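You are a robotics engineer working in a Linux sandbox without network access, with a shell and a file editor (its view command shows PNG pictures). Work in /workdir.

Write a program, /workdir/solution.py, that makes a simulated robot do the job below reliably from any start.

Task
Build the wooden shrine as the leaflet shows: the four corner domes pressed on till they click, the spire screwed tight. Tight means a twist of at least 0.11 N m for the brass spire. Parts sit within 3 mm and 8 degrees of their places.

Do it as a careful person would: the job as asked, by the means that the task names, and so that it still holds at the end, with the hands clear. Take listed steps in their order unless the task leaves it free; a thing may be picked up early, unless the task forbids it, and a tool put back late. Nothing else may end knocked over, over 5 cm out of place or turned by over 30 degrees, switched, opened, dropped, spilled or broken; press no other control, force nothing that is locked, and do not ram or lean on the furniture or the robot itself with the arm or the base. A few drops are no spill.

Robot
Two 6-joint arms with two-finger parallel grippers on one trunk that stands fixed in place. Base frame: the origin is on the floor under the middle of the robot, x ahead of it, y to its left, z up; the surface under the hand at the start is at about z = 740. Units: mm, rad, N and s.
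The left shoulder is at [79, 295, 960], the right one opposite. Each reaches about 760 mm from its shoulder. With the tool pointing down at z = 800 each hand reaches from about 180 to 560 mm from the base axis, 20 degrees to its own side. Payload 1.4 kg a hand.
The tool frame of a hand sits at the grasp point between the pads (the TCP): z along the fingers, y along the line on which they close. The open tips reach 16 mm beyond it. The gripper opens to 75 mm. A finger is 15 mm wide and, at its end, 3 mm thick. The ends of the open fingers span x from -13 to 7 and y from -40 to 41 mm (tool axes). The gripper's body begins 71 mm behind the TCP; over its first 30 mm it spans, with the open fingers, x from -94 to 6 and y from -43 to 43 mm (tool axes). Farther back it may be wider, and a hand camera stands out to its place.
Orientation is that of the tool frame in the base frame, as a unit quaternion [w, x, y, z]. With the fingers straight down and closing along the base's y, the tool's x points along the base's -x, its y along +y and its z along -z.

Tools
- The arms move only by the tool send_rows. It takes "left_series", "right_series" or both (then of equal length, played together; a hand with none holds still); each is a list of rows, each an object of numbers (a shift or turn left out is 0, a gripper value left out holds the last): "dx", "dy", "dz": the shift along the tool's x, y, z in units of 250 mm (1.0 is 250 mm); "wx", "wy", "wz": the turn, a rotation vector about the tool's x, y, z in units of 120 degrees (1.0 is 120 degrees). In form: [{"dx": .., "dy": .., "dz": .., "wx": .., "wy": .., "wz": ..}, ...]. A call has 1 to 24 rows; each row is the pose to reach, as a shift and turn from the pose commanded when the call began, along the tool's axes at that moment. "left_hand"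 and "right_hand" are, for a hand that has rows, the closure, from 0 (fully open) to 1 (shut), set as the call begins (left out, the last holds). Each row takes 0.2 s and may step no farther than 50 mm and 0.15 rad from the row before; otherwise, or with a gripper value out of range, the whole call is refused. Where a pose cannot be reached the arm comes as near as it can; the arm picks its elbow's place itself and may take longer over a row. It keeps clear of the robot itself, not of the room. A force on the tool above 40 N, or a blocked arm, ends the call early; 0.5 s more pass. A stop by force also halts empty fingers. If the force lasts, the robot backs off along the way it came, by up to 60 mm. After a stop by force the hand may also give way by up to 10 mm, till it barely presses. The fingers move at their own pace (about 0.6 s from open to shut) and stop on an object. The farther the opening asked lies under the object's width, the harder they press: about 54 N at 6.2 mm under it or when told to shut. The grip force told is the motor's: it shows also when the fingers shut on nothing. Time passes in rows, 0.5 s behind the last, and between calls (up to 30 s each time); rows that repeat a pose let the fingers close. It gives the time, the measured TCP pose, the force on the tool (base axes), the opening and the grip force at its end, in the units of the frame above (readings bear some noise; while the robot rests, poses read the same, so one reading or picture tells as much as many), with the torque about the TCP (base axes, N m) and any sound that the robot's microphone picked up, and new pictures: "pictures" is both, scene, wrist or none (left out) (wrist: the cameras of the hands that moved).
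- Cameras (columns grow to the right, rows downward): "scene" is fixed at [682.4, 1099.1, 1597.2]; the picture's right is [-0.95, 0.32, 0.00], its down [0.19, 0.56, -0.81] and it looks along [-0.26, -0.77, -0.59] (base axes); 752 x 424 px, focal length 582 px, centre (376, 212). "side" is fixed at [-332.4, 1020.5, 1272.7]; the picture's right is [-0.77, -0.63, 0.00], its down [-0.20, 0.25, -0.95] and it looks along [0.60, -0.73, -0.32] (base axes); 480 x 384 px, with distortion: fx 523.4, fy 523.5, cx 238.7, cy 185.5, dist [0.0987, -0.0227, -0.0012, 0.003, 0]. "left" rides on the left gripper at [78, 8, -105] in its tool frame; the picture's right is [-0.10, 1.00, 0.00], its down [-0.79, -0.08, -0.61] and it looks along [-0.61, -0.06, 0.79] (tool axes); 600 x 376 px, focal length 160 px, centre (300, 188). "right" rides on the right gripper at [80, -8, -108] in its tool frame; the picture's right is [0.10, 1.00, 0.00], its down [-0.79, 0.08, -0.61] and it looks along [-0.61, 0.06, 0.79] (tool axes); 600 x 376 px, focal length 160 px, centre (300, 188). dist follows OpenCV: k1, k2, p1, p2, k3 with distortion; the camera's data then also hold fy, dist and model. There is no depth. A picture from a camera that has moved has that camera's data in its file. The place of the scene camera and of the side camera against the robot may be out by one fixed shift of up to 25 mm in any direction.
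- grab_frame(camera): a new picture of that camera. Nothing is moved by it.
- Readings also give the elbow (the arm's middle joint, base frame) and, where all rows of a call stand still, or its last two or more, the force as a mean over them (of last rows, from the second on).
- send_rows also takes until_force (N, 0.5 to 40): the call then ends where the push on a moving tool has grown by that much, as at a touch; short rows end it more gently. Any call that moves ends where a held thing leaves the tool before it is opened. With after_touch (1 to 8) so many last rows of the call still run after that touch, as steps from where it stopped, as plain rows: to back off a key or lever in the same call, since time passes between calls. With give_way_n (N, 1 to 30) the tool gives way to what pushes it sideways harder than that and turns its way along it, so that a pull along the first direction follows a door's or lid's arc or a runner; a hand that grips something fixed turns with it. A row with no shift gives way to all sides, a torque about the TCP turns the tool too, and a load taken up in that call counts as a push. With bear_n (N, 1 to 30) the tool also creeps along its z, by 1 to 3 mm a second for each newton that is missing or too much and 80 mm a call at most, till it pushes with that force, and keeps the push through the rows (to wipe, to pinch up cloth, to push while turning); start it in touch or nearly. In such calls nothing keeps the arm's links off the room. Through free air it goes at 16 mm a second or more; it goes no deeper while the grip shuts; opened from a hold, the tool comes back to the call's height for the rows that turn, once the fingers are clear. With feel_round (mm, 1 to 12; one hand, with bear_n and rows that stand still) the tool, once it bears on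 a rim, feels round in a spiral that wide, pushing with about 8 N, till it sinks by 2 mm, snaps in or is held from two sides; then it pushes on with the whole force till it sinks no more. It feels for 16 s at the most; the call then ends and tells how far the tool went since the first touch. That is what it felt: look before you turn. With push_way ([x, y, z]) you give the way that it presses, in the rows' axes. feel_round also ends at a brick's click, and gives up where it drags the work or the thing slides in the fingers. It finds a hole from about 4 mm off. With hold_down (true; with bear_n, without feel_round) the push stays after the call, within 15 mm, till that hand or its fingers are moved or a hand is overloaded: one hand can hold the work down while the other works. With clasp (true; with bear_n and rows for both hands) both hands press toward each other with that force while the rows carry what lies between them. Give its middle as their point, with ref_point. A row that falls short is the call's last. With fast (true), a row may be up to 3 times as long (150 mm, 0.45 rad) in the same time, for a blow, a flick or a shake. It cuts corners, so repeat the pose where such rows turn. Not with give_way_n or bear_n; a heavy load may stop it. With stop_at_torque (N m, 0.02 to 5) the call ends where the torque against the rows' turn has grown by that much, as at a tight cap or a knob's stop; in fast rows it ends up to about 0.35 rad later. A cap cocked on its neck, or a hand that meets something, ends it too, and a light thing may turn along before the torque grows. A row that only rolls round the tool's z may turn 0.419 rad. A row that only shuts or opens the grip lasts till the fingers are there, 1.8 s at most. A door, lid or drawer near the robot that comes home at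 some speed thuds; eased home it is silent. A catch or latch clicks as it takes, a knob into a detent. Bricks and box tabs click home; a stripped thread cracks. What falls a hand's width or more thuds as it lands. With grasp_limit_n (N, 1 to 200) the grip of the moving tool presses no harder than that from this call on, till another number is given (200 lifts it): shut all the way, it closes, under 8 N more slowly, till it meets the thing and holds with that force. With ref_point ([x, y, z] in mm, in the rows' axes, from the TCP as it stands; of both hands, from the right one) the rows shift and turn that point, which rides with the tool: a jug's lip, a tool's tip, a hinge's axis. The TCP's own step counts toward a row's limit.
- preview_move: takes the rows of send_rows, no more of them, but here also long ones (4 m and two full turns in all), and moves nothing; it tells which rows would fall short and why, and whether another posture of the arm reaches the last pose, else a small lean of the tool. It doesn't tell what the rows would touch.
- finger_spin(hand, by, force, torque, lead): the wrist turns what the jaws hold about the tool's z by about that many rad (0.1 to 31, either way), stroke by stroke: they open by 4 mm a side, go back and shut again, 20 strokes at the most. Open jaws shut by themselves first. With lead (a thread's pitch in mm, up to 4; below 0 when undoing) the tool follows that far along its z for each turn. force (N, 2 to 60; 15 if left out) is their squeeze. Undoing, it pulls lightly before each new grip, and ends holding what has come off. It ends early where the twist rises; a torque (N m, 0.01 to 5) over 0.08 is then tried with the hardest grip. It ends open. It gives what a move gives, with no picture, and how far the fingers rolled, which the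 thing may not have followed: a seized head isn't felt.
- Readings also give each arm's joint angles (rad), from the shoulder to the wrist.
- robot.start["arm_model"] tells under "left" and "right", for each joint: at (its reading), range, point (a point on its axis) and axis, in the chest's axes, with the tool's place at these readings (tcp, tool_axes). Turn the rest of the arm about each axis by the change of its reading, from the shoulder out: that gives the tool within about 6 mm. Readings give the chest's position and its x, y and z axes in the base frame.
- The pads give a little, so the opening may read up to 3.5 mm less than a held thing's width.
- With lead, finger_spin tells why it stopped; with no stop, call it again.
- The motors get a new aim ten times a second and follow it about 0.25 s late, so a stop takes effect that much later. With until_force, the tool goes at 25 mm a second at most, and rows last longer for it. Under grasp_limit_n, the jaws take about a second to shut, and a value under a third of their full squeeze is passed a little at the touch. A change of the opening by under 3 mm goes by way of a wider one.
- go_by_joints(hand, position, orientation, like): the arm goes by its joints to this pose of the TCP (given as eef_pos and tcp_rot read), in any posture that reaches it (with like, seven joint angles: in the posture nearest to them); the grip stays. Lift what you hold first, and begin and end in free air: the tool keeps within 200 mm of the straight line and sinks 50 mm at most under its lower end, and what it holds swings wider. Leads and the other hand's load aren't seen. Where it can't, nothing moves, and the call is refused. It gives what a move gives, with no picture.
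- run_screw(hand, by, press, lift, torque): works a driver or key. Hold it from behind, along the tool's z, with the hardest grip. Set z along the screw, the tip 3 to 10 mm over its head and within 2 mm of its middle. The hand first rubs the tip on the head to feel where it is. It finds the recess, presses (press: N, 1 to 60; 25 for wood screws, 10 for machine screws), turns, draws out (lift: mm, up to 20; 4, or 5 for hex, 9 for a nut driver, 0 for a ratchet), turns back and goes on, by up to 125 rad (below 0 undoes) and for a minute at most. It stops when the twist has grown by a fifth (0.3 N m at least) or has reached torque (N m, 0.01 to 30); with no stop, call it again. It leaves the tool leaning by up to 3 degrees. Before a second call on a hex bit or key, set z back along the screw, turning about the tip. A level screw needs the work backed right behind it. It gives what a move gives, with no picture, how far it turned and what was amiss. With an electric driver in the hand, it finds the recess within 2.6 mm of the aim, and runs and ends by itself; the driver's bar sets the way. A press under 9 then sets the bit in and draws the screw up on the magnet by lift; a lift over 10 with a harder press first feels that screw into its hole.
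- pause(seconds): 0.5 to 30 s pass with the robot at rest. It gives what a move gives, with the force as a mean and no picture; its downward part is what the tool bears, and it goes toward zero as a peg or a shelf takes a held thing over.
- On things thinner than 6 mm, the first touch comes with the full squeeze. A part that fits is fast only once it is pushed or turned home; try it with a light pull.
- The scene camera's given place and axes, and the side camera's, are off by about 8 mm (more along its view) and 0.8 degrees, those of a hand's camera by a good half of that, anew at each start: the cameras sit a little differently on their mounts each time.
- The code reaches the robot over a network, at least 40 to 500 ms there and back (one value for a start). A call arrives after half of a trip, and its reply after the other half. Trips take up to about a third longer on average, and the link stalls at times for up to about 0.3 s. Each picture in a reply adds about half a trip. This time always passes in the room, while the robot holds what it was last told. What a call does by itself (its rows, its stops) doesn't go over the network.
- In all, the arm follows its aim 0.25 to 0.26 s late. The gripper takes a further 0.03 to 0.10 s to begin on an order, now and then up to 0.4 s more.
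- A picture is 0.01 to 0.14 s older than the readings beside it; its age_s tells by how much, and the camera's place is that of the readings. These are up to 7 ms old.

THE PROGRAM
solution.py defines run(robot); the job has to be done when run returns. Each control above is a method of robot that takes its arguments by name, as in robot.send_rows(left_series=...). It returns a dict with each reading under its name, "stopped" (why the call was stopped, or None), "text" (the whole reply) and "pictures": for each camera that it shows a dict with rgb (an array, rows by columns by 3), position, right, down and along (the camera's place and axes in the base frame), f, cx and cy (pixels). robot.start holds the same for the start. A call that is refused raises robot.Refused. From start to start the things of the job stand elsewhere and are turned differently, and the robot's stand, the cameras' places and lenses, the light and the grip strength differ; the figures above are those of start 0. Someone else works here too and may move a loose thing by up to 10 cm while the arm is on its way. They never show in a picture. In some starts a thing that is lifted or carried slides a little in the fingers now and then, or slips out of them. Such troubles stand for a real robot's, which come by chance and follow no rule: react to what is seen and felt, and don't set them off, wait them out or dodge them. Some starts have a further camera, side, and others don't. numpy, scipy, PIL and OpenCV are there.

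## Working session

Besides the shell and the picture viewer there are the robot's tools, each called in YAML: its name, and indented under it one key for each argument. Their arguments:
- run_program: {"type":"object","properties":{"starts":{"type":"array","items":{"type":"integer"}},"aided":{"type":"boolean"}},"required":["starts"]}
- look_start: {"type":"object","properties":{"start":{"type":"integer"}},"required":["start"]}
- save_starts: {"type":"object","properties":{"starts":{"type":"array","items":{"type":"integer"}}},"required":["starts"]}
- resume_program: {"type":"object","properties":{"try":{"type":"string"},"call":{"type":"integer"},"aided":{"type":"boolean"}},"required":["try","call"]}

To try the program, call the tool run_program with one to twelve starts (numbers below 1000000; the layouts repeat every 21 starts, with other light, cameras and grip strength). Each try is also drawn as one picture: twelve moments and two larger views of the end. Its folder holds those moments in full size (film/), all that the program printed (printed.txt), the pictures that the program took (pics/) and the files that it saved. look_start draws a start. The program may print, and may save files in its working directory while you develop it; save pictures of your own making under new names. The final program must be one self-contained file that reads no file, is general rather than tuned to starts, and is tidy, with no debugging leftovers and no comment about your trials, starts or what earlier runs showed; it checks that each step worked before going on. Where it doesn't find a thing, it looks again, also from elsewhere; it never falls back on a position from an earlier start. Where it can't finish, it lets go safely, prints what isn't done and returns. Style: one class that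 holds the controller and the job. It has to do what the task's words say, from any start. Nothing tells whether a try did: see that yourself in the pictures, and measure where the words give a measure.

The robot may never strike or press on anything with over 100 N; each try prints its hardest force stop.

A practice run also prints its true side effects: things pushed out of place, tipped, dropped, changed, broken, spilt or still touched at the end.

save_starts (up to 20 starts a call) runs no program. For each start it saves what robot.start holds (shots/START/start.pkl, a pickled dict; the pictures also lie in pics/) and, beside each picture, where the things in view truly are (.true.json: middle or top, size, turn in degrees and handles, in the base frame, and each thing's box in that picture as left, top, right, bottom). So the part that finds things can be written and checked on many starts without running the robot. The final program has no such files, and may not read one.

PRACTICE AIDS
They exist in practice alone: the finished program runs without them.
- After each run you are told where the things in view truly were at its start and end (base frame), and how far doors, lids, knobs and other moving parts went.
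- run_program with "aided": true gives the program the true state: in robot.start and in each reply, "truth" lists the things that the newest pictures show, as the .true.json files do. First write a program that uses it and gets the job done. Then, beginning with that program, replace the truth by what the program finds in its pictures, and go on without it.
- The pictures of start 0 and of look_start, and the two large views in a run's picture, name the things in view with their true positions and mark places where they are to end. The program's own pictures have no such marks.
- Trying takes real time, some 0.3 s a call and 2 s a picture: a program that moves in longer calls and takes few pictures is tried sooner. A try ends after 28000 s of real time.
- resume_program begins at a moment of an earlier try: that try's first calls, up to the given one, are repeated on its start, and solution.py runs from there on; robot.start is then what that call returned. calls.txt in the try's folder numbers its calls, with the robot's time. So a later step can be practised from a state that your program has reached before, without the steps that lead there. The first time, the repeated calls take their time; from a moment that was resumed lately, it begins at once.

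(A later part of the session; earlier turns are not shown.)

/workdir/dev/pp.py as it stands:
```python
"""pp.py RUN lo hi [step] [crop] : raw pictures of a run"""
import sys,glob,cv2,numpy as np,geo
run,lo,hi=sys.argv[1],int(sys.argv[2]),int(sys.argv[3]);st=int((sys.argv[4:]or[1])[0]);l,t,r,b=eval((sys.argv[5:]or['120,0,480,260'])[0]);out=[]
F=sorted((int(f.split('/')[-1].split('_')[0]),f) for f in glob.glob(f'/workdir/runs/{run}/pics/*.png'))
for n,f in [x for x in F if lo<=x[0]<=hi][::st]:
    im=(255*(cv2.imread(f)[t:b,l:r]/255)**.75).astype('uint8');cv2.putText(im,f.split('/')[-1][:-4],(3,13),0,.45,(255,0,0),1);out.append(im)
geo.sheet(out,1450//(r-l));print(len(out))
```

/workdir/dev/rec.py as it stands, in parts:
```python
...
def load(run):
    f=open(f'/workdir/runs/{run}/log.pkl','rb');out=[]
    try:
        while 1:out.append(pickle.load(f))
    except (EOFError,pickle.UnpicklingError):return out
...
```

View /workdir/v/a.png

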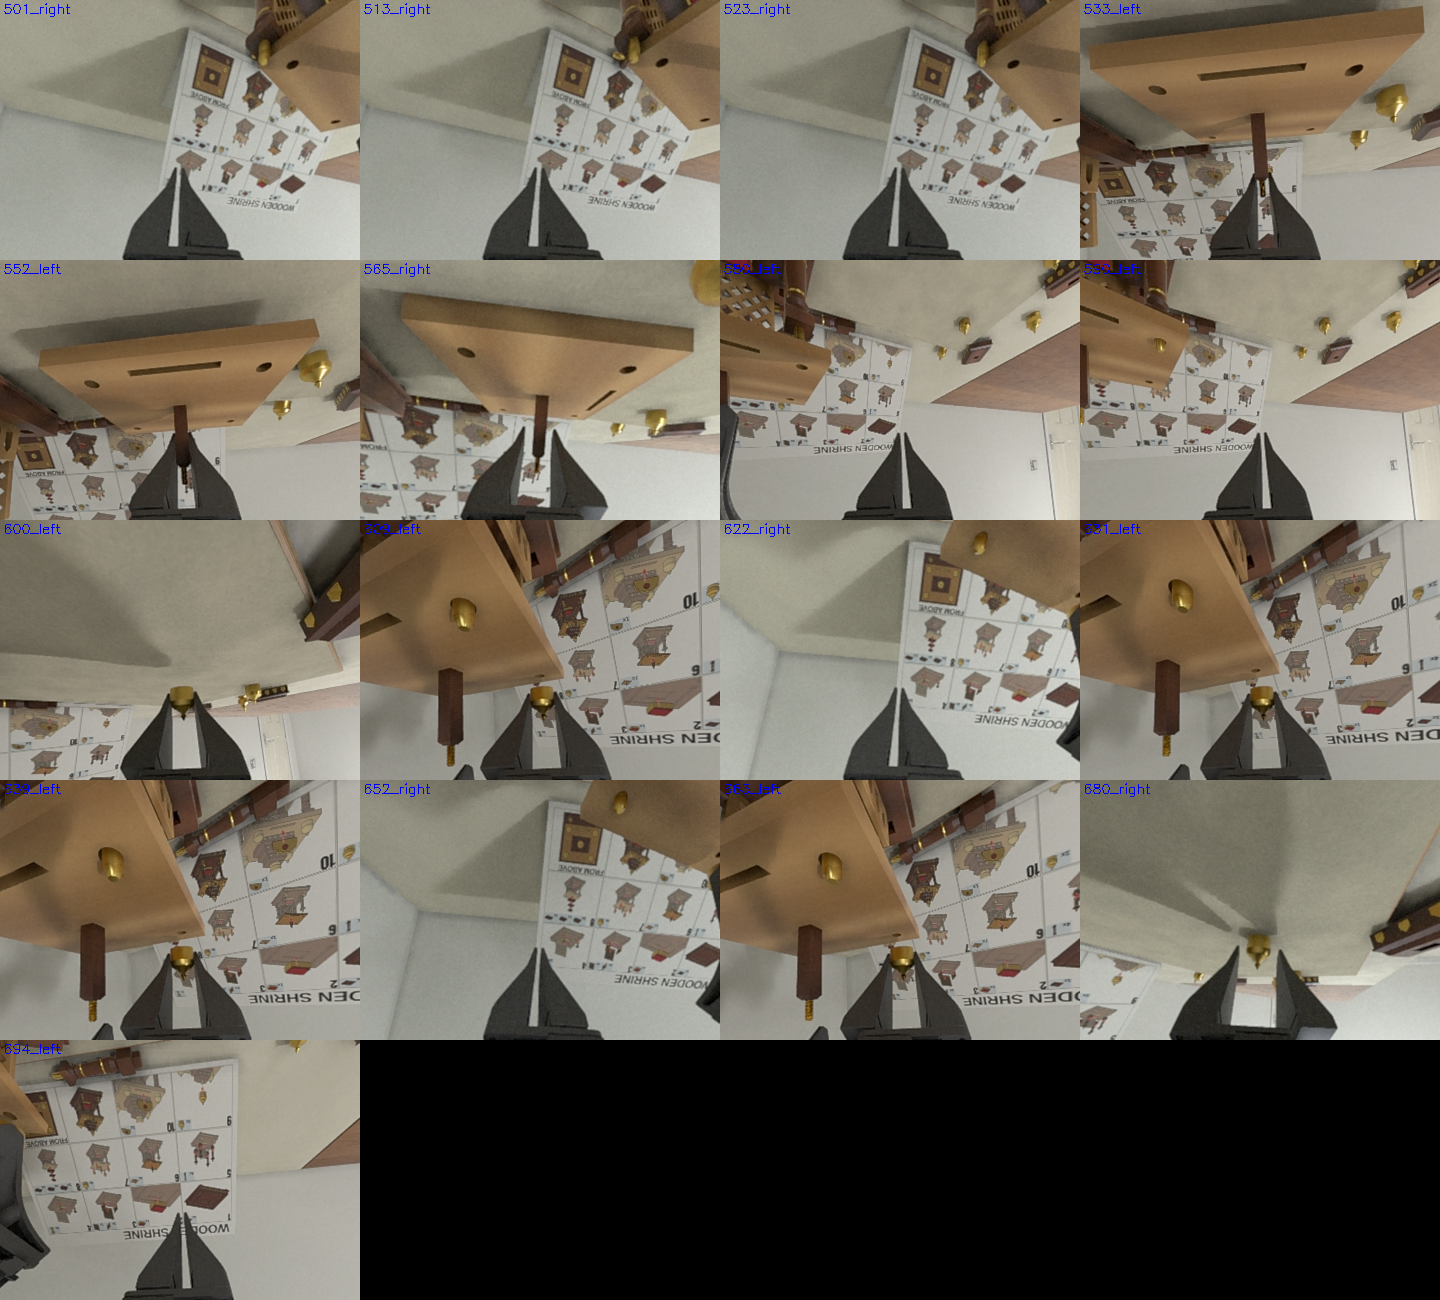

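```bash
cd /workdir/dev; python3 pp.py 037_start109 481 512 1 60,0,540,230; python3 - <<'E'
import json,glob,numpy as np
for n in range(481,530):
    for f in glob.glob(f'/workdir/runs/037_start109/pics/{n}_left.json'):
        d=json.load(open(f));print(n,np.round(d['position']),np.round(d['along'],2))
E
```

```text
11
481 [384.   7. 999.] [ 0.93 -0.34 -0.11]
486 [385.   5. 998.] [ 0.93 -0.34 -0.11]
492 [ 380.   10. 1007.] [ 0.93 -0.34 -0.15]
497 [ 383.    9. 1001.] [ 0.93 -0.34 -0.12]
502 [384.   7. 999.] [ 0.93 -0.35 -0.12]
508 [384.   6. 999.] [ 0.93 -0.34 -0.11]
514 [ 380.   11. 1007.] [ 0.93 -0.33 -0.15]
519 [ 382.    8. 1001.] [ 0.93 -0.34 -0.12]
524 [ 384.    7. 1000.] [ 0.93 -0.34 -0.12]
529 [384.   7. 999.] [ 0.93 -0.34 -0.11]
```

View /workdir/v/a.png

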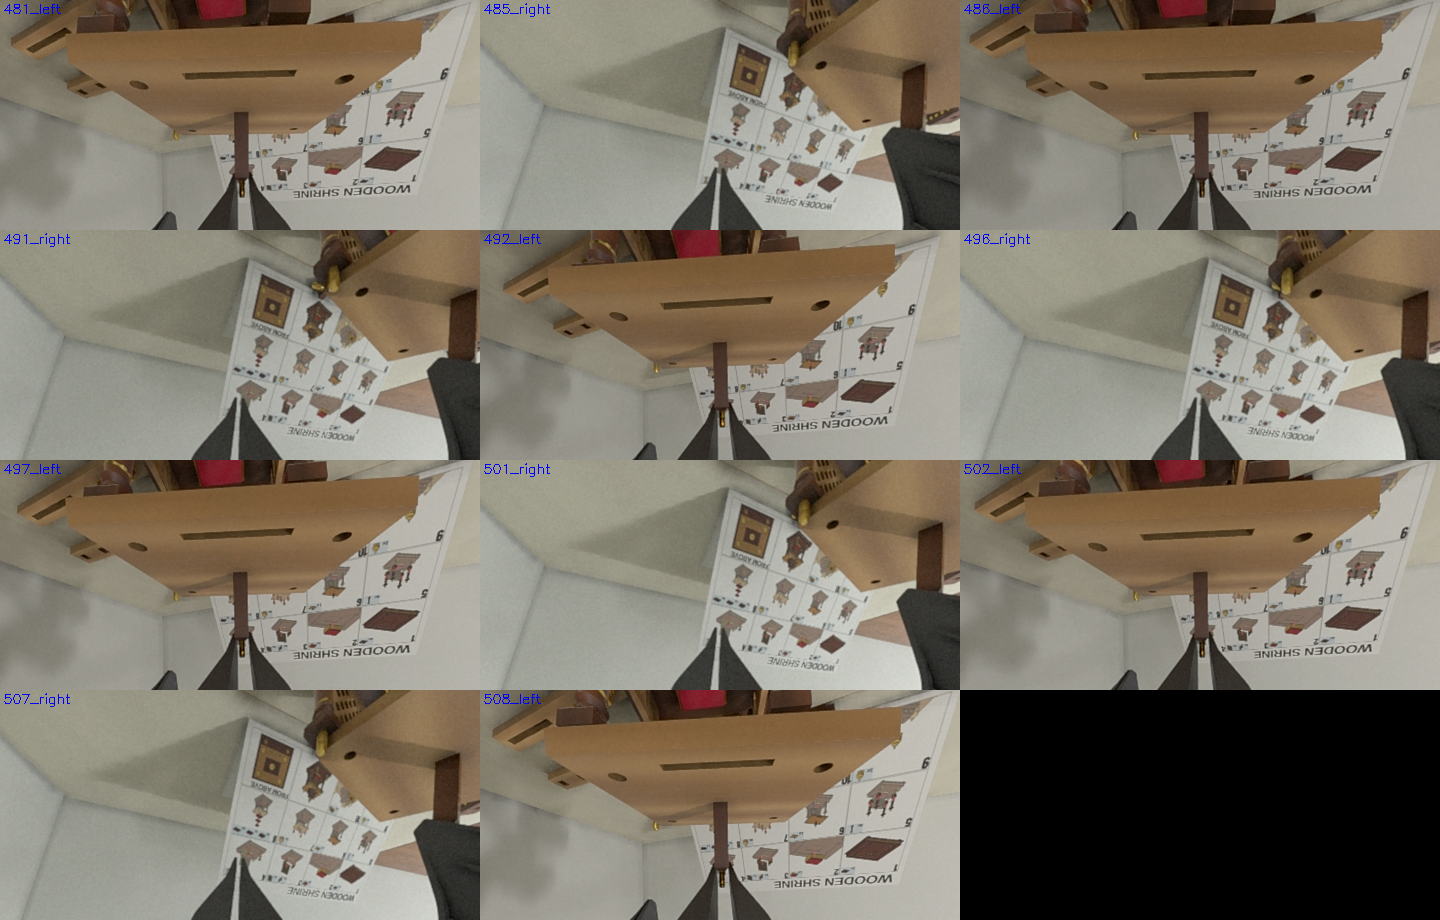

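```bash
cd /workdir/dev; python3 pp.py 037_start109 456 480 1 60,0,540,230; python3 - <<'E'
import json,glob,numpy as np
for n in range(456,481):
    for f in glob.glob(f'/workdir/runs/037_start109/pics/{n}_left.json'):
        d=json.load(open(f));print(n,np.round(d['position']),np.round(d['along'],2))
E
sed -n '/^def fit/,/^def sweep/p' src/c_vision.py
```

```text
9
459 [353. 210. 855.] [ 0.98 -0.12 -0.16]
461 [381. 211. 822.] [ 0.98 -0.12 -0.16]
467 [389. 211. 842.] [ 0.98 -0.11 -0.15]
471 [ 380.   14. 1010.] [ 0.93 -0.34 -0.16]
476 [ 383.    8. 1002.] [ 0.93 -0.34 -0.12]
def fit(views, body, start, spread, skip=None):
    """Moves a body from its expected pose, within a covariance, till its outline meets the pictures' edges.

    The score is the share of the outline that is met, the size its length in pixels; a wider search needs a
    higher score. A seventh unknown takes up the little by which all edges show too far out or in.
    """
    prior = np.eye(7) / 0.25 ** 2
    prior[:6, :6] = inverse(spread)
    state, reach = np.zeros(7), None
    while True:
        place = start @ pose(state[:3], state[3:6])
        seen = [(view, outline(view, body, place, skip)) for view in views]
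        seen = [(view, edges) for view, edges in seen if len(edges.weight) > 3]
        if not seen:
            return record(place=start, score=0, size=0, surprise=0)
        rows = []
        for view, edges in seen:
            push = np.c_[edges.normal, -(edges.normal * edges.spot[:, :2]).sum(1) / edges.spot[:, 2]]
            push = push * view.focal / edges.spot[:, 2:] @ edges.relative[:3, :3]
            rows.append(np.c_[push, np.cross(moved(inverse(edges.relative), edges.spot), push), np.ones(len(push))])
        rows, length = np.concatenate(rows), np.concatenate([edges.weight for _, edges in seen])
        if reach is None:
            reach = searched = np.clip(2.5 * np.sqrt((rows[:, :6] @ spread * rows[:, :6]).sum(1).max()), 2.5, 20)
        offsets, strength = map(np.concatenate, zip(*[edge_hits(view, edges, reach) for view, edges in seen]))
        step, each = np.r_[np.zeros(6), state[6]], np.arange(len(rows))
        state[6] = 0
        for blur in np.geomspace(reach * 0.8, max(reach * 0.2, 0.8), 6):
            match = strength / (1 + ((offsets - (rows @ step)[:, None]) / blur) ** 2) ** 2
            best = match.argmax(1)
            weighted = rows.T * match[each, best] * length / blur ** 2 * 2
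            information = weighted @ rows
            step = np.linalg.solve(information + prior, weighted @ offsets[each, best] - prior @ state)
        state += step
        if reach <= 2.5:
            break
        reach = max(reach / 2.2, 2.5)
    length = length * np.concatenate([1 - 0.9 * edges.crease for _, edges in seen])
    met = (strength * np.exp(-(offsets - (rows @ step)[:, None]) ** 2)).max(1)
    information = information[:6, :6] - np.outer(information[6, :6], information[6, :6]) / (information + prior)[6, 6]
    return record(place=start @ pose(state[:3], state[3:6]), change=state[:6], information=information,
                  score=met @ length / length.sum(), size=length.sum(), surprise=state @ prior @ state,
                  needed=0.4 + 0.25 * ramp(searched, 3, 15))


def sweep(views, body, place, reach, skip=None):
```

View /workdir/v/a.png

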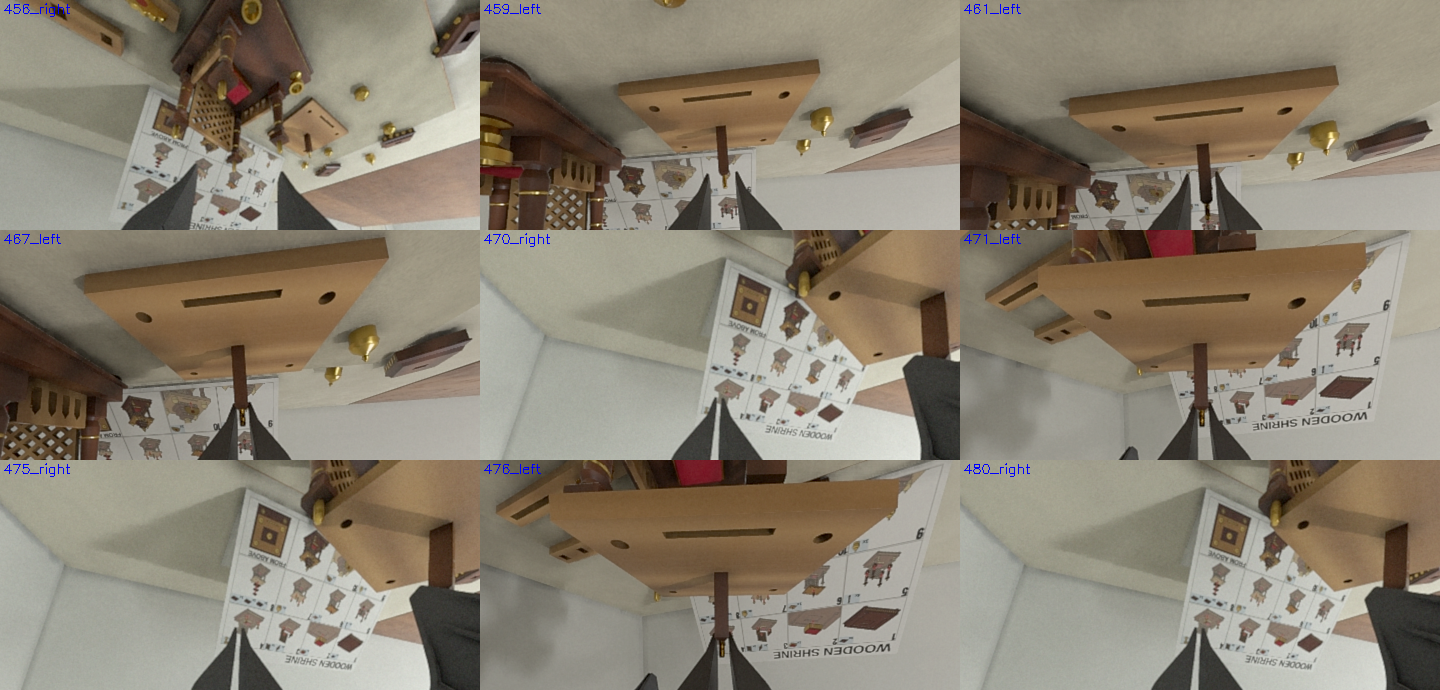

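```bash
cd /workdir/dev; wc -l src/*.py; cat src/h_job.py
```

```text
   273 src/a_geometry.py
   142 src/b_parts.py
   203 src/c_vision.py
   480 src/d_core.py
   254 src/e_find.py
   176 src/f_plan.py
   323 src/g_handle.py
   207 src/h_job.py
  2058 total

    # The job.

    def rehearse(self, place):
        """How awkward the steps would be with the plinth at this pose, wherever the loose parts may lie."""
        kept = [(thing, thing.parent, thing.local) for thing in self.things]
        for part in self.parts:
            part.local = part.local if part.parent else None
        self.plinth.local, total = place, 0
        for part, step in zip(self.parts, self.steps):
            sort, target = part.kind, self.place(step.base) @ step.goal
            costs = self.reach_costs(sort, target[None], step.depth + 6)[0]
            if sort.symmetry < ROUND:
                self.add_crowding(costs, part, target, step.depth + 6)
            if part.parent:
                costs = by_family(sort, costs) + by_family(sort, self.hold_costs(part, self.place(part), 20))
            else:
                costs = costs[:, (target @ sort.holds)[:, 2, 2] < -0.72]
            total += np.clip(costs.min() - 3, 0, 8 if sort is PILLAR else 40)
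            part.parent, part.local = step.base, step.goal
        for thing, parent, local in kept:
            thing.parent, thing.local = parent, local
        return total

    def in_the_way(self, place):
        """The things that the plinth would meet as it slides to a pose."""
        body = moved(pose(6 * Z) @ between(self.plinth.local, place, 15, 0.15), PLINTH.blocks)
        return [thing for thing in self.known() if thing is not self.plinth
                and gaps(body, moved(self.place(thing), thing.kind.blocks), 10).min() < (4 if thing is self.board else 9)]

    def choose_site(self, home):
        """The pose for the plinth, within a short slide of where it first stood, at which the steps are easiest."""
        options = [(self.rehearse(self.plinth.local) - LEG_COST, self.plinth.local)]
        shifts = [0 * X, *moved(about(Z, np.arange(90, 271, 45) * DEG), 42 * X)]
        for shift, yaw in product(shifts, (0, -12, 12, -24, 24)) if options[0][0] > 0 else ():
            place = pose(shift) @ home @ about(Z, yaw * DEG)
            blockers = self.in_the_way(place)
            if self.board not in blockers and self.beyond_board(moved(place, PLINTH.blocks)).max() < 5:
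                options.append((self.rehearse(place) + abs(yaw) / 12 + 4 * len(blockers), place))
        return min(options, key=lambda option: option[0])[1]

    def lay_aside(self, part, spot):
        leg = self.plan(part, self.steps[self.parts.index(part)], spot)
        if leg is None:
            raise RuntimeError(f'the {part.kind.name} cannot be laid aside')
        self.carry(part, leg)

    def slide_plinth(self, place):
        if len(between(self.plinth.local, place, 8, 0.08)) > 1:
            for part in self.in_the_way(place):
                if part in self.parts:
                    self.lay_aside(part, place[:3, 3])
            start, leg = self.plinth.local, self.plan(self.plinth, record(base=None, goal=place, depth=0))
            if leg is None:
                raise RuntimeError('the plinth is out of reach')
            self.take(self.plinth, leg)
            try:
                self.steer(leg.arm, place @ inverse(start) @ self.tool(leg.arm), within=4)
            finally:
                leg.arm.trim = np.zeros(6)
                self.let_go(leg.arm, None)
                self.register(self.plinth, self.plinth.local, [self.snap(leg.arm)])

    def make_room(self, part):
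        """Brings a part within reach, by laying aside the fewest parts that are in the way or else by shifting it."""
        spot = self.middle(part)
        others = [other for other in self.parts if other is not part and other.local is not None
                  and other.parent in (None, self.board) and other.kind not in PLATES]
        others = sorted(others, key=lambda other: norm(self.middle(other) - spot))[:5]
        group = min((group for count in range(5) for group in combinations(others, count)),
                    key=lambda group: self.hold_costs(part, self.place(part), 20, *group).min() + LEG_COST * len(group))
        if len(group) != 1 and part.parent is None and (stroke := self.plan_rake(part)):
            return self.rake(part, stroke)
        if not group:
            self.lose(part, 'is out of reach')
        for other in group:
            self.lay_aside(other, spot)

    def choose(self, step):
        """The free part of the step's kind that is nearest to its place. A missing one is searched for."""
        used = [other.part for other in self.steps if other.done]
        free = [part for part in self.parts if part.kind is step.kind and part not in used]
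        if all(part.local is None for part in free) and step.searches < 2:
            step.searches += 1
            self.search(free[:1])
        free = [part for part in free if part.local is not None]
        if not free:
            raise RuntimeError(f'the {step.kind.name} is nowhere to be seen')
        return min(free, key=lambda part: norm(self.place(part)[:3, 3] - (self.place(step.base) @ step.goal)[:3, 3]))

    def do_step(self, step):
        """Brings a part to the step's place, in as many legs as it takes, till it is seen to sit there."""
        for _ in range(7):
            part = step.part = self.choose(step)
            miss = self.misfit(part, step)
            if miss.sits or step.turned and part.parent is step.base:
                self.assume(part, step.base, miss.goal, spread_about(np.eye(4), 0.4, 0.3))
                if step.kind is SPIRE:
                    self.screw(step)
                step.done = True
                return
            if (miss.above > 2.5 or not miss.near) and (leg := self.plan(part, step)):
                self.carry(part, leg)
            elif miss.near:
                self.reseat(step)
            else:
                self.make_room(part)
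        raise RuntimeError(f'the {step.kind.name} does not sit right')

    def fasten_domes(self):
        """Presses the fitted domes once more, the latest first, while one has not clicked or has popped off again."""
        fitted = [step for step in self.steps if step.kind is DOME and step.done]
        for step in fitted[::-1]:
            if self.snaps - self.pops < len(fitted) and step.done:
                self.persist(self.reseat, step, attempts=2)

    def review(self):
        """Looks from two sides at the fitted parts that can still be mended. The step of a shifted one is open again."""
        fitted = [step for step in self.steps if step.done
                  and (step.kind in (LAMP, DOME, CREST) or self.roof.parent is not self.plinth)]
        for step in fitted:
            self.doubt(step.part, self.leeway(step.part) / 4)
        things = self.plinth, *[step.part for step in fitted]
        scores = [self.inspect(self.middle(self.plinth) + 80 * Z, 270, (-0.8, side, 0.7), *things) for side in (0.6, -0.6)]
        for step, marks in zip(fitted, zip(*[view[1:] for view in scores if (view[0] or 0) > 0.4])):
            step.done = self.misfit(step.part, step).sits
            if not self.shows(step.part, marks):
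                self.forget(step.part)

    def free_hands(self):
        """Ends what the hands were doing when a setback came."""
        for arm in self.arms:
            if arm.held:
                self.grip(arm, 0)
                self.check_grip(arm)
                self.deliver(arm)
            elif arm.engaged:
                self.grip(arm, max(arm.opening, arm.leg.opening if arm.leg else 0))
                self.draw_back(arm)

    def persist(self, task, *arguments, attempts=8):
        """Takes a task up again after each setback, shunning the hand's pose at it. Tells whether it has been done."""
        self.snags = []
        for _ in range(attempts):
            try:
                self.free_hands()
                lost = [part for part in self.parts if part.haunts]
                if lost:
                    self.search(lost)
                task(*arguments)
                return True
            except (RuntimeError, ValueError) as setback:
                print(f'Setback: {setback}.')
                self.snags += [moved(self.tool(arm), EYE) for arm in self.arms if arm.engaged or arm.adrift]
        return False

    def survey(self):
        return (all(self.persist(self.calibrate, arm, attempts=3) for arm in self.arms)
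                and self.persist(self.find_board, attempts=4) and self.persist(self.find_leaflet, attempts=4)
                and self.persist(self.find_slab, self.plinth, [DARK], 43, attempts=4)
                and self.persist(self.search, self.parts, attempts=3))

    def build_storey(self, steps):
        """Does steps in their order. A small part that fails or shifts gets another turn after the others."""
        for _ in range(3):
            for step in steps:
                if not step.done and not self.persist(self.do_step, step) and step.kind in (ROOF, *TIERS):
                    return False
                if step.kind in (DOME, SPIRE):
                    self.fasten_domes()
            self.persist(self.review, attempts=2)
            if all(step.done for step in steps):
                return True
        return False

    def build(self):
        if not self.survey():
            return
        home = self.plinth.local
        for _ in range(2):
            self.persist(self.slide_plinth, self.choose_site(home), attempts=4)
        if self.build_storey([step for step in self.steps if step.base is self.plinth and step.kind is not ROOF]):
            self.build_storey(self.steps)
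            for _ in range(2):
                self.fasten_domes()

    def finish(self):
        """Puts back what is still held, takes the hands clear and tells what is not done."""
        for arm in self.arms:
            if arm.held:
                arm.leg.tries = PATIENCE
        for arm in self.arms:
            if not self.persist(self.park, arm, attempts=3) and arm.held:
                with suppress(RuntimeError):
                    self.let_go(arm, None)
        left = [f'the {step.kind.name} is not fitted' for step in self.steps if not step.done]
        if self.snaps - self.pops < sum(step.done for step in self.steps if step.kind is DOME):
            left.append('not every dome has clicked on')
        print('Not done: ' + '; '.join(left) + '.' if left else 'The shrine is built.')


def run(robot):
    builder = ShrineBuilder(robot)
    try:
        builder.build()
    finally:
        builder.finish()
```

```bash
cd /workdir/dev; cat src/g_handle.py
```

```text
    # Handling.

    def forget(self, part):
        leg = part.parent.leg if part.parent in self.arms else None
        part.haunts = [leg.source, (leg.step and leg.step.base, leg.goal)] if leg else [(part.parent, part.local)]
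        part.parent = part.local = None
        for arm in self.arms:
            arm.held = None if arm.held is part else arm.held
        for step in self.steps:
            step.done &= step.part is not part

    def lose(self, part, why):
        if part is not self.plinth:
            self.forget(part)
        raise RuntimeError(f'the {part.kind.name} {why}')

    def confirm(self, arm, part, needed=0.36):
        """Makes sure by sight that a part is in front of the fingers. Of a plate they see too little to tell."""
        if (self.look(arm, part)[0] or 0) < needed and part.kind not in (*PLATES, PLINTH):
            self.lose(part, 'is not where it was')

    def check_grip(self, arm):
        if arm.opening < 0.6 * arm.leg.width - 1.5:
            self.lose(arm.held, 'is not in the fingers')

    def approach(self, arm, part, local, opening):
        """Brings the tool to a pose near a part, and makes sure by sight that the part is still there."""
        expected, rolls = self.middle(part), part.parent is None and part.kind.symmetry == ROUND
        tools = self.place(part) @ local @ pose(np.outer([0, -20, -40], Z))
        self.travel(arm, self.roomiest(arm, tools, opening, 16), opening)
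        self.confirm(arm, part, max(0.36, rolls * (0.54 - 0.12 * part.failures)))
        shift = norm(self.middle(part) - expected)
        if shift > 15:
            raise RuntimeError(f'the {part.kind.name} has been moved')
        arm.engaged = True
        if shift > 4:
            self.glide(arm, self.within_reach(arm, self.place(part) @ local))

    def take(self, part, leg):
        arm = leg.arm
        arm.leg, leg.source, leg.tries, leg.snaps, leg.eyes = leg, (part.parent, part.local), 0, self.snaps, [arm]
        self.approach(arm, part, leg.hold @ STANDOFF, leg.opening)
        self.steer(arm, self.place(part) @ leg.hold @ pose(-(14 if part is self.plinth else 7) * Z), within=3, tries=2)
        if norm(self.tool(arm)[:3, 3] - (self.place(part) @ leg.hold)[:3, 3]) > 22:
            raise RuntimeError(f'the hand is held up on its way to the {part.kind.name}')
        self.confirm(arm, part, 0.2)
        self.steer(arm, self.place(part) @ leg.hold, tries=4)
        self.grip(arm, 0)
        if arm.opening < 0.6 * leg.width - 1.5:
            self.lose(part, 'was missed by the fingers')
        offset = twist(pose(-PAD) @ inverse(self.tool(arm)) @ self.place(part) @ leg.hold @ pose(PAD)) * [1, 0, 1, 0, 1, 0]
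        self.assume(part, arm, pose(PAD + offset[:3], offset[3:]) @ pose(-PAD) @ inverse(leg.hold), 0)
        rock = 2 if part.kind.symmetry == ROUND else 0.5
        self.doubt(part, spread_about(inverse(part.local) @ pose(PAD), (1, 0.4, 1), (rock, 1 + rock / 2, rock)))
        arm.held = part

    def lift(self, arm, height):
        self.steer(arm, self.within_reach(arm, pose(height * Z) @ self.tool(arm)), within=4, tries=2)
        self.check_grip(arm)
        self.look(arm, arm.held)

    def let_go(self, arm, base):
        """Eases off, opens the fingers and draws back."""
        part = arm.held
        self.glide(arm, self.tool(arm), force=0.5 + ROOF_WEIGHT * (part is self.roof))
        place = self.place(part)
        self.assume(part, base, inverse(self.place(base)) @ place, level_spread(part.kind.shape, place, 2, 3))
        arm.held = None
        self.grip(arm, arm.leg.opening)
        self.draw_back(arm)

    def draw_back(self, arm):
        arm.engaged = False
        self.glide(arm, self.within_reach(arm, pose(4 * Z) @ self.tool(arm) @ STANDOFF), pace=9)

    def set_down(self, arm):
        part, place = arm.held, arm.leg.goal
        self.travel(arm, pose(22 * Z) @ place @ inverse(part.local))
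        self.look(arm, part)
        self.check_grip(arm)
        tool, point = place @ inverse(part.local), moved(part.local, part.kind.shape.middle)
        self.steer(arm, pose(7 * Z) @ tool, point, 2)
        self.glide(arm, pose(-2 * Z) @ tool, point, 1, 3)
        self.let_go(arm, None)
        self.register(part, self.resting(part.kind, part.local))
        self.confirm(arm, part)

    def misfit(self, part, step):
        """How high a part is over a step's place, which of the like places is nearest, and whether it sits there."""
        local = inverse(self.place(step.base)) @ self.place(part)
        goals = step.goal @ about(Z, np.arange(step.kind.symmetry) * 2 * np.pi / step.kind.symmetry)
        goal = max(goals, key=lambda goal: (goal * local)[:3, :3].sum())
        shift = moved(local, step.kind.shape.middle) - moved(goal, step.kind.shape.middle)
        angle = twist(inverse(goal) @ local)[3:5 if step.kind.symmetry == ROUND else 6]
        return record(above=shift[2], goal=goal, near=part.parent is step.base and norm(shift[:2]) < 15,
                      sits=norm(shift[:2]) < 2.4 and -6 < shift[2] < 2.5 and norm(angle) < 7 * DEG)

    def over_socket(self, arm, height):
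        """The tool's pose with the held part so high over its place."""
        return self.place(arm.leg.step.base) @ pose(Z * height) @ arm.leg.goal @ inverse(arm.held.local)

    def watch(self, arm):
        """Brings the other camera to the side of the fingers, from where it shows if the held part has slid."""
        other, point, across = self.other(arm), moved(self.place(arm.held), 8 * Z), self.tool(arm)[:3, 1]
        across = across * np.sign(across @ (other.shoulder[:3, 3] - point))
        arm.leg.eyes = [other, arm] if self.face(point, 150, across + 0.5 * Z, arm.held, other) else [arm]

    def look_at_work(self, arm, part):
        return [self.look(eye, arm.leg.step.base, part)[1] for eye in arm.leg.eyes]

    def line_up(self, arm, clear):
        """Brings the held part by sight to just over its socket, by way of a height at which it is clear of it."""
        part, step = arm.held, arm.leg.step
        for number, height in enumerate((clear, step.depth + 5, step.depth + 5, None)):
            self.look_at_work(arm, part)
            self.check_grip(arm)
            miss = self.place(part)[:3, 3] - (self.over_socket(arm, step.depth + 5) @ part.local)[:3, 3]
            if number and norm(miss * [1, 1, 0.25]) < 0.3 + 1.2 * number:
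                return
            if height:
                self.steer(arm, self.within_reach(arm, self.over_socket(arm, height)), part.local[:3, 3], 1.2)
        raise RuntimeError(f'the {part.kind.name} cannot be lined up')

    def sink(self, arm, tool):
        """Lowers a part that has entered its socket for as long as it follows, and gives the height that is left."""
        part, step = arm.held, arm.leg.step
        point, up = part.local[:3, 3], self.place(step.base)[:3, 2]
        before = step.depth
        while True:
            height = (moved(self.tool(arm), point) - moved(tool, point)) @ up
            if height > before - 3 or before < step.depth and height < 3:
                return height
            if part.kind in TIERS and height < step.depth - 8 <= before:
                self.grip(arm, 0, LOOSE_GRIP)
            self.glide(arm, pose(up * (height - 9 if height > 11 else -1)) @ tool, point, 1, 4)
            before = height

    def stir(self, arm, tool):
        """Lowers the held part. Where it stalls it is circled, leaning into its socket. Tells if it has gone in."""
        step, point = arm.leg.step, arm.held.local[:3, 3]
        foot, up = moved(tool, point), self.place(step.base)[:3, 2]
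        lean = 0 if step.kind is ROOF else -2.5 if step.kind in (*TIERS, DOME, SPIRE) else 2.5
        enough = step.depth - 9 if step.kind in TIERS else 3
        sight = unit(foot - moved(tool, EYE)) * [1, 1, 0]
        centre, phase, radius = np.zeros(3), self.random.uniform(0, 2 * np.pi), 1 if step.kind is ROOF else 2.2
        self.glide(arm, pose(up * (step.depth - 4)) @ tool, point, 0.3, 3)
        for half in range(5):
            height = self.sink(arm, tool)
            if height < enough:
                return True
            inside, start = height < step.depth - 3, moved(self.tool(arm), point)
            angles = (half + np.arange(1, 8)[:, None] / 7) * np.pi
            ways = (X * np.cos(angles + phase) + Y * np.sin(angles + phase)) * ramp(angles, 0, 1.2)
            shifts = (ways + 0.5 * np.outer(ways @ sight, sight)) * (1.5 if inside else radius)
            spins = np.cross(Z, ways) * (1 if inside else lean) + Z * np.sin(2.3 * angles)
            offsets = pose(foot + centre + shifts + up * min(height - 1, step.depth), spins * DEG) @ pose(-foot)
            self.guide(arm, offsets @ tool, point, 3 if step.kind is DOME else 1.5 + inside * half / 2)
            end = moved(self.tool(arm), point)
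            centre -= 0.4 * (end - foot - 0.6 * shifts[-1]) * [1, 1, 0]
            radius = min(radius * np.clip((2 + 0.7 * half) / (norm((end - start)[:2]) + 0.1), 0.7, 1.3), 4.5)
        return self.sink(arm, tool) < enough

    def insert(self, arm):
        """Comes to the held part's place from the roomiest side, and works the part in."""
        part, step = arm.held, arm.leg.step
        clear = step.depth + (18 if part.kind in TIERS else 6)
        sides = pose([0 * X, *moved(about(Z, np.arange(8) * 45 * DEG), 15 * X)])
        tools = sides @ self.within_reach(arm, self.over_socket(arm, clear + 14))
        self.travel(arm, self.roomiest(arm, tools, arm.opening, 9))
        self.watch(arm)
        for attempt in range(4):
            arm.leg.snaps = self.snaps
            self.line_up(arm, clear)
            tool = pose(self.random.normal(0, (0.4, 0.4, 0)) * attempt) @ self.over_socket(arm, 0)
            if self.stir(arm, tool) and self.is_in(arm):
                return self.leave_fitted(arm)
            for thing in part, step.base:
                self.doubt(thing, self.leeway(thing) * (0.15 * (attempt + 1)) ** 2)
            self.lift(arm, clear + 7 - self.misfit(part, step).above)
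        arm.leg.tries += 1 + (arm.leg.source[0] is None)
        raise RuntimeError(f'the {part.kind.name} does not go in')

    def press(self, arm):
        """Presses a held dome onto its pin, and tells whether it has clicked."""
        for force in (5, 8):
            if self.snaps == arm.leg.snaps:
                self.glide(arm, self.over_socket(arm, -1), arm.held.local[:3, 3], force)
        return self.snaps > arm.leg.snaps

    def is_in(self, arm):
        if arm.held.kind is DOME:
            return self.press(arm)
        self.look_at_work(arm, arm.held)
        return self.misfit(arm.held, arm.leg.step).above < arm.leg.step.depth - 2.5

    def leave_fitted(self, arm):
        """Lets go of a part in its socket and checks that it stays."""
        part, step = arm.held, arm.leg.step
        step.turned = 0
        self.let_go(arm, step.base)
        self.assume(part, step.base, self.misfit(part, step).goal, spread_about(np.eye(4), 0.7, 1))
        if not self.shows(part, self.look_at_work(arm, part)):
            self.lose(part, 'has not stayed in its place')

    @staticmethod
    def shows(part, scores):
        """Whether the scores of some views bear out a fitted part. One view alone may take a hole for a round part."""
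        scores = [score for score in scores if score is not None] or [1]
        return np.mean(scores) > 0.5 if part.kind.symmetry == ROUND else max(scores) > 0.25

    def deliver(self, arm):
        """Ends the leg of a held part. After repeated setbacks, the part goes back to where it was taken from."""
        leg = arm.leg
        if leg.step and self.snaps > leg.snaps and self.misfit(arm.held, leg.step).sits:
            return self.leave_fitted(arm)
        leg.tries += 1
        if leg.tries > PATIENCE:
            base, leg.goal = leg.source
            leg.step = base and record(kind=arm.held.kind, base=base, goal=leg.goal, depth=10)
        return self.insert(arm) if leg.step else self.set_down(arm)

    def carry(self, part, leg):
        part.failures += 0.5
        self.take(part, leg)
        self.lift(leg.arm, 24)
        self.deliver(leg.arm)
        part.failures -= 0.5

    def reseat(self, step):
        """Presses a fitted dome home once more. Any other part is set straight between loosely closed fingers."""
        if step.part.parent is not step.base:
            raise RuntimeError(f'the {step.kind.name} has left its place')
        part, goal = step.part, self.misfit(step.part, step).goal
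        self.assume(part, step.base, goal, spread_about(np.eye(4), 0.7, 1))
        leg = self.plan(part, step)
        if not leg:
            raise RuntimeError(f'the fitted {step.kind.name} cannot be pinched')
        arm, leg.step, leg.goal = leg.arm, step, goal
        if step.kind is DOME:
            self.take(part, leg)
            self.press(arm)
            return self.leave_fitted(arm)
        arm.leg = leg
        self.approach(arm, part, leg.hold @ STANDOFF, leg.opening)
        for back, opening in ((7, leg.opening), (0, leg.width + 3)):
            self.look(arm, step.base)
            self.steer(arm, self.place(step.base) @ goal @ leg.hold @ pose(-back * Z))
            self.grip(arm, opening)
        self.grip(arm, leg.opening)
        self.draw_back(arm)
        self.assume(part, step.base, goal, spread_about(np.eye(4), 0.7, 1))

    def rake(self, part, stroke):
        """Shifts a part with a fingertip, and looks where it has got to."""
        arm, start = stroke.arm, self.place(part)
        part.failures += 0.5
        self.approach(arm, part, inverse(start) @ pose(25 * Z) @ stroke.tool, 0)
        tools = pose(moved(self.place(part) @ inverse(start), stroke.tips) - stroke.tips[0]) @ stroke.tool
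        self.steer(arm, pose((7 if stroke.force else 18) * Z) @ tools[0], stroke.point, 1.5)
        for force in (stroke.force / 3, stroke.force):
            self.glide(arm, tools[0], stroke.point, force, 5)
        path = np.concatenate([between(a, b, 6, 1) for a, b in zip(tools, tools[1:])])
        self.guide(arm, path, stroke.point, stroke.force)
        for tool in tools[-1], pose(25 * Z) @ path[-1 if stroke.force else -3]:
            self.glide(arm, tool, stroke.point, 0, 5)
        arm.engaged = False
        part.local = stroke.end
        self.forget(part)
        self.search([part])

    def plan_strokes(self, part):
        """The arm, the hold and the range of turns about the spire's axis that suit best."""
        costs = self.hold_costs(part, self.place(part), 5).reshape(2, ROUND, -1)
        worst = np.maximum.accumulate([np.roll(costs, count, 1) for count in range(11)])[1:]
        worst += 9 / np.arange(1, 11)[:, None, None, None]
        count, number, hold = np.unravel_index(worst.argmin(), (10, 2, len(SPIRE.holds)))
        if np.isinf(worst.min()):
            raise RuntimeError('the spire cannot be turned')
        return self.arms[number], SPIRE.holds[hold], (count + 1) * 15 * DEG

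    def turn_spire(self, arm, step, hold, start, end, force=0):
        """Turns the hand clockwise about the spire from one angle to another, and gives the twist that it then reads."""
        angles = np.linspace(start, end, int(abs(end - start) / 0.1) + 2)[1:]
        self.guide(arm, self.place(step.part) @ about(Z, -angles) @ hold, PAD, force)
        return (arm.torque - np.cross(arm.reading[:3, :3] @ PAD, arm.force) / 1000)[2]

    def tighten(self, arm, step, hold, stroke, idle):
        """One stroke, up to where the spire is tight. Near the end it goes slowly and bears down to steady the roof."""
        angle, force, felt = 0, 0, [0, 0, 0]
        while angle < stroke - 0.04 and np.mean(felt) < TIGHT_TWIST:
            near = felt[-1] > 0.6 * TIGHT_TWIST or 0.97 < step.turned / THREAD < 1.15
            stride, force = min(0.05 if near else 0.18, stroke - angle), min(force + 3, BEARING if near else 1)
            felt = felt[1:] + [self.turn_spire(arm, step, hold, angle, angle + stride, force) - idle]
            angle += stride
            step.turned += stride
        self.glide(arm, self.tool(arm))
        return angle, np.mean(felt)

    def screw(self, step):
        """Turns the spire stroke by stroke till the twist is well over what the same turn takes with open fingers."""
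        part, stalls = step.part, 0
        arm, hold, stroke = self.plan_strokes(part)
        self.approach(arm, part, hold @ STANDOFF, 44)
        self.steer(arm, self.place(part) @ hold)
        marks, angle = np.linspace(0, stroke, 15), stroke
        idle = np.mean([self.turn_spire(arm, step, hold, *pair) for pair in zip(marks, marks[1:])][1:])
        while stalls < 3:
            if step.turned > 2.5 * THREAD:
                raise RuntimeError('the spire does not come tight')
            self.turn_spire(arm, step, hold, angle, 0)
            self.look(arm, part, self.roof)
            self.steer(arm, self.place(part) @ hold, within=1.2)
            self.grip(arm, 0)
            if arm.opening < 15:
                self.lose(part, 'is not in the fingers')
            angle, felt = self.tighten(arm, step, hold, stroke, idle)
            stalls += (felt >= TIGHT_TWIST) * (1 if step.turned < 0.8 * THREAD else 3)
            part.local = pose(-Z * PITCH * angle / (2 * np.pi)) @ part.local
            self.grip(arm, 44)
        print(f'The spire is tight after {step.turned / (2 * np.pi):.2f} turns, at a twist of {felt:.2f} N m.')
        self.draw_back(arm)
        self.doubt(self.roof, 4 * self.leeway(self.roof))
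```

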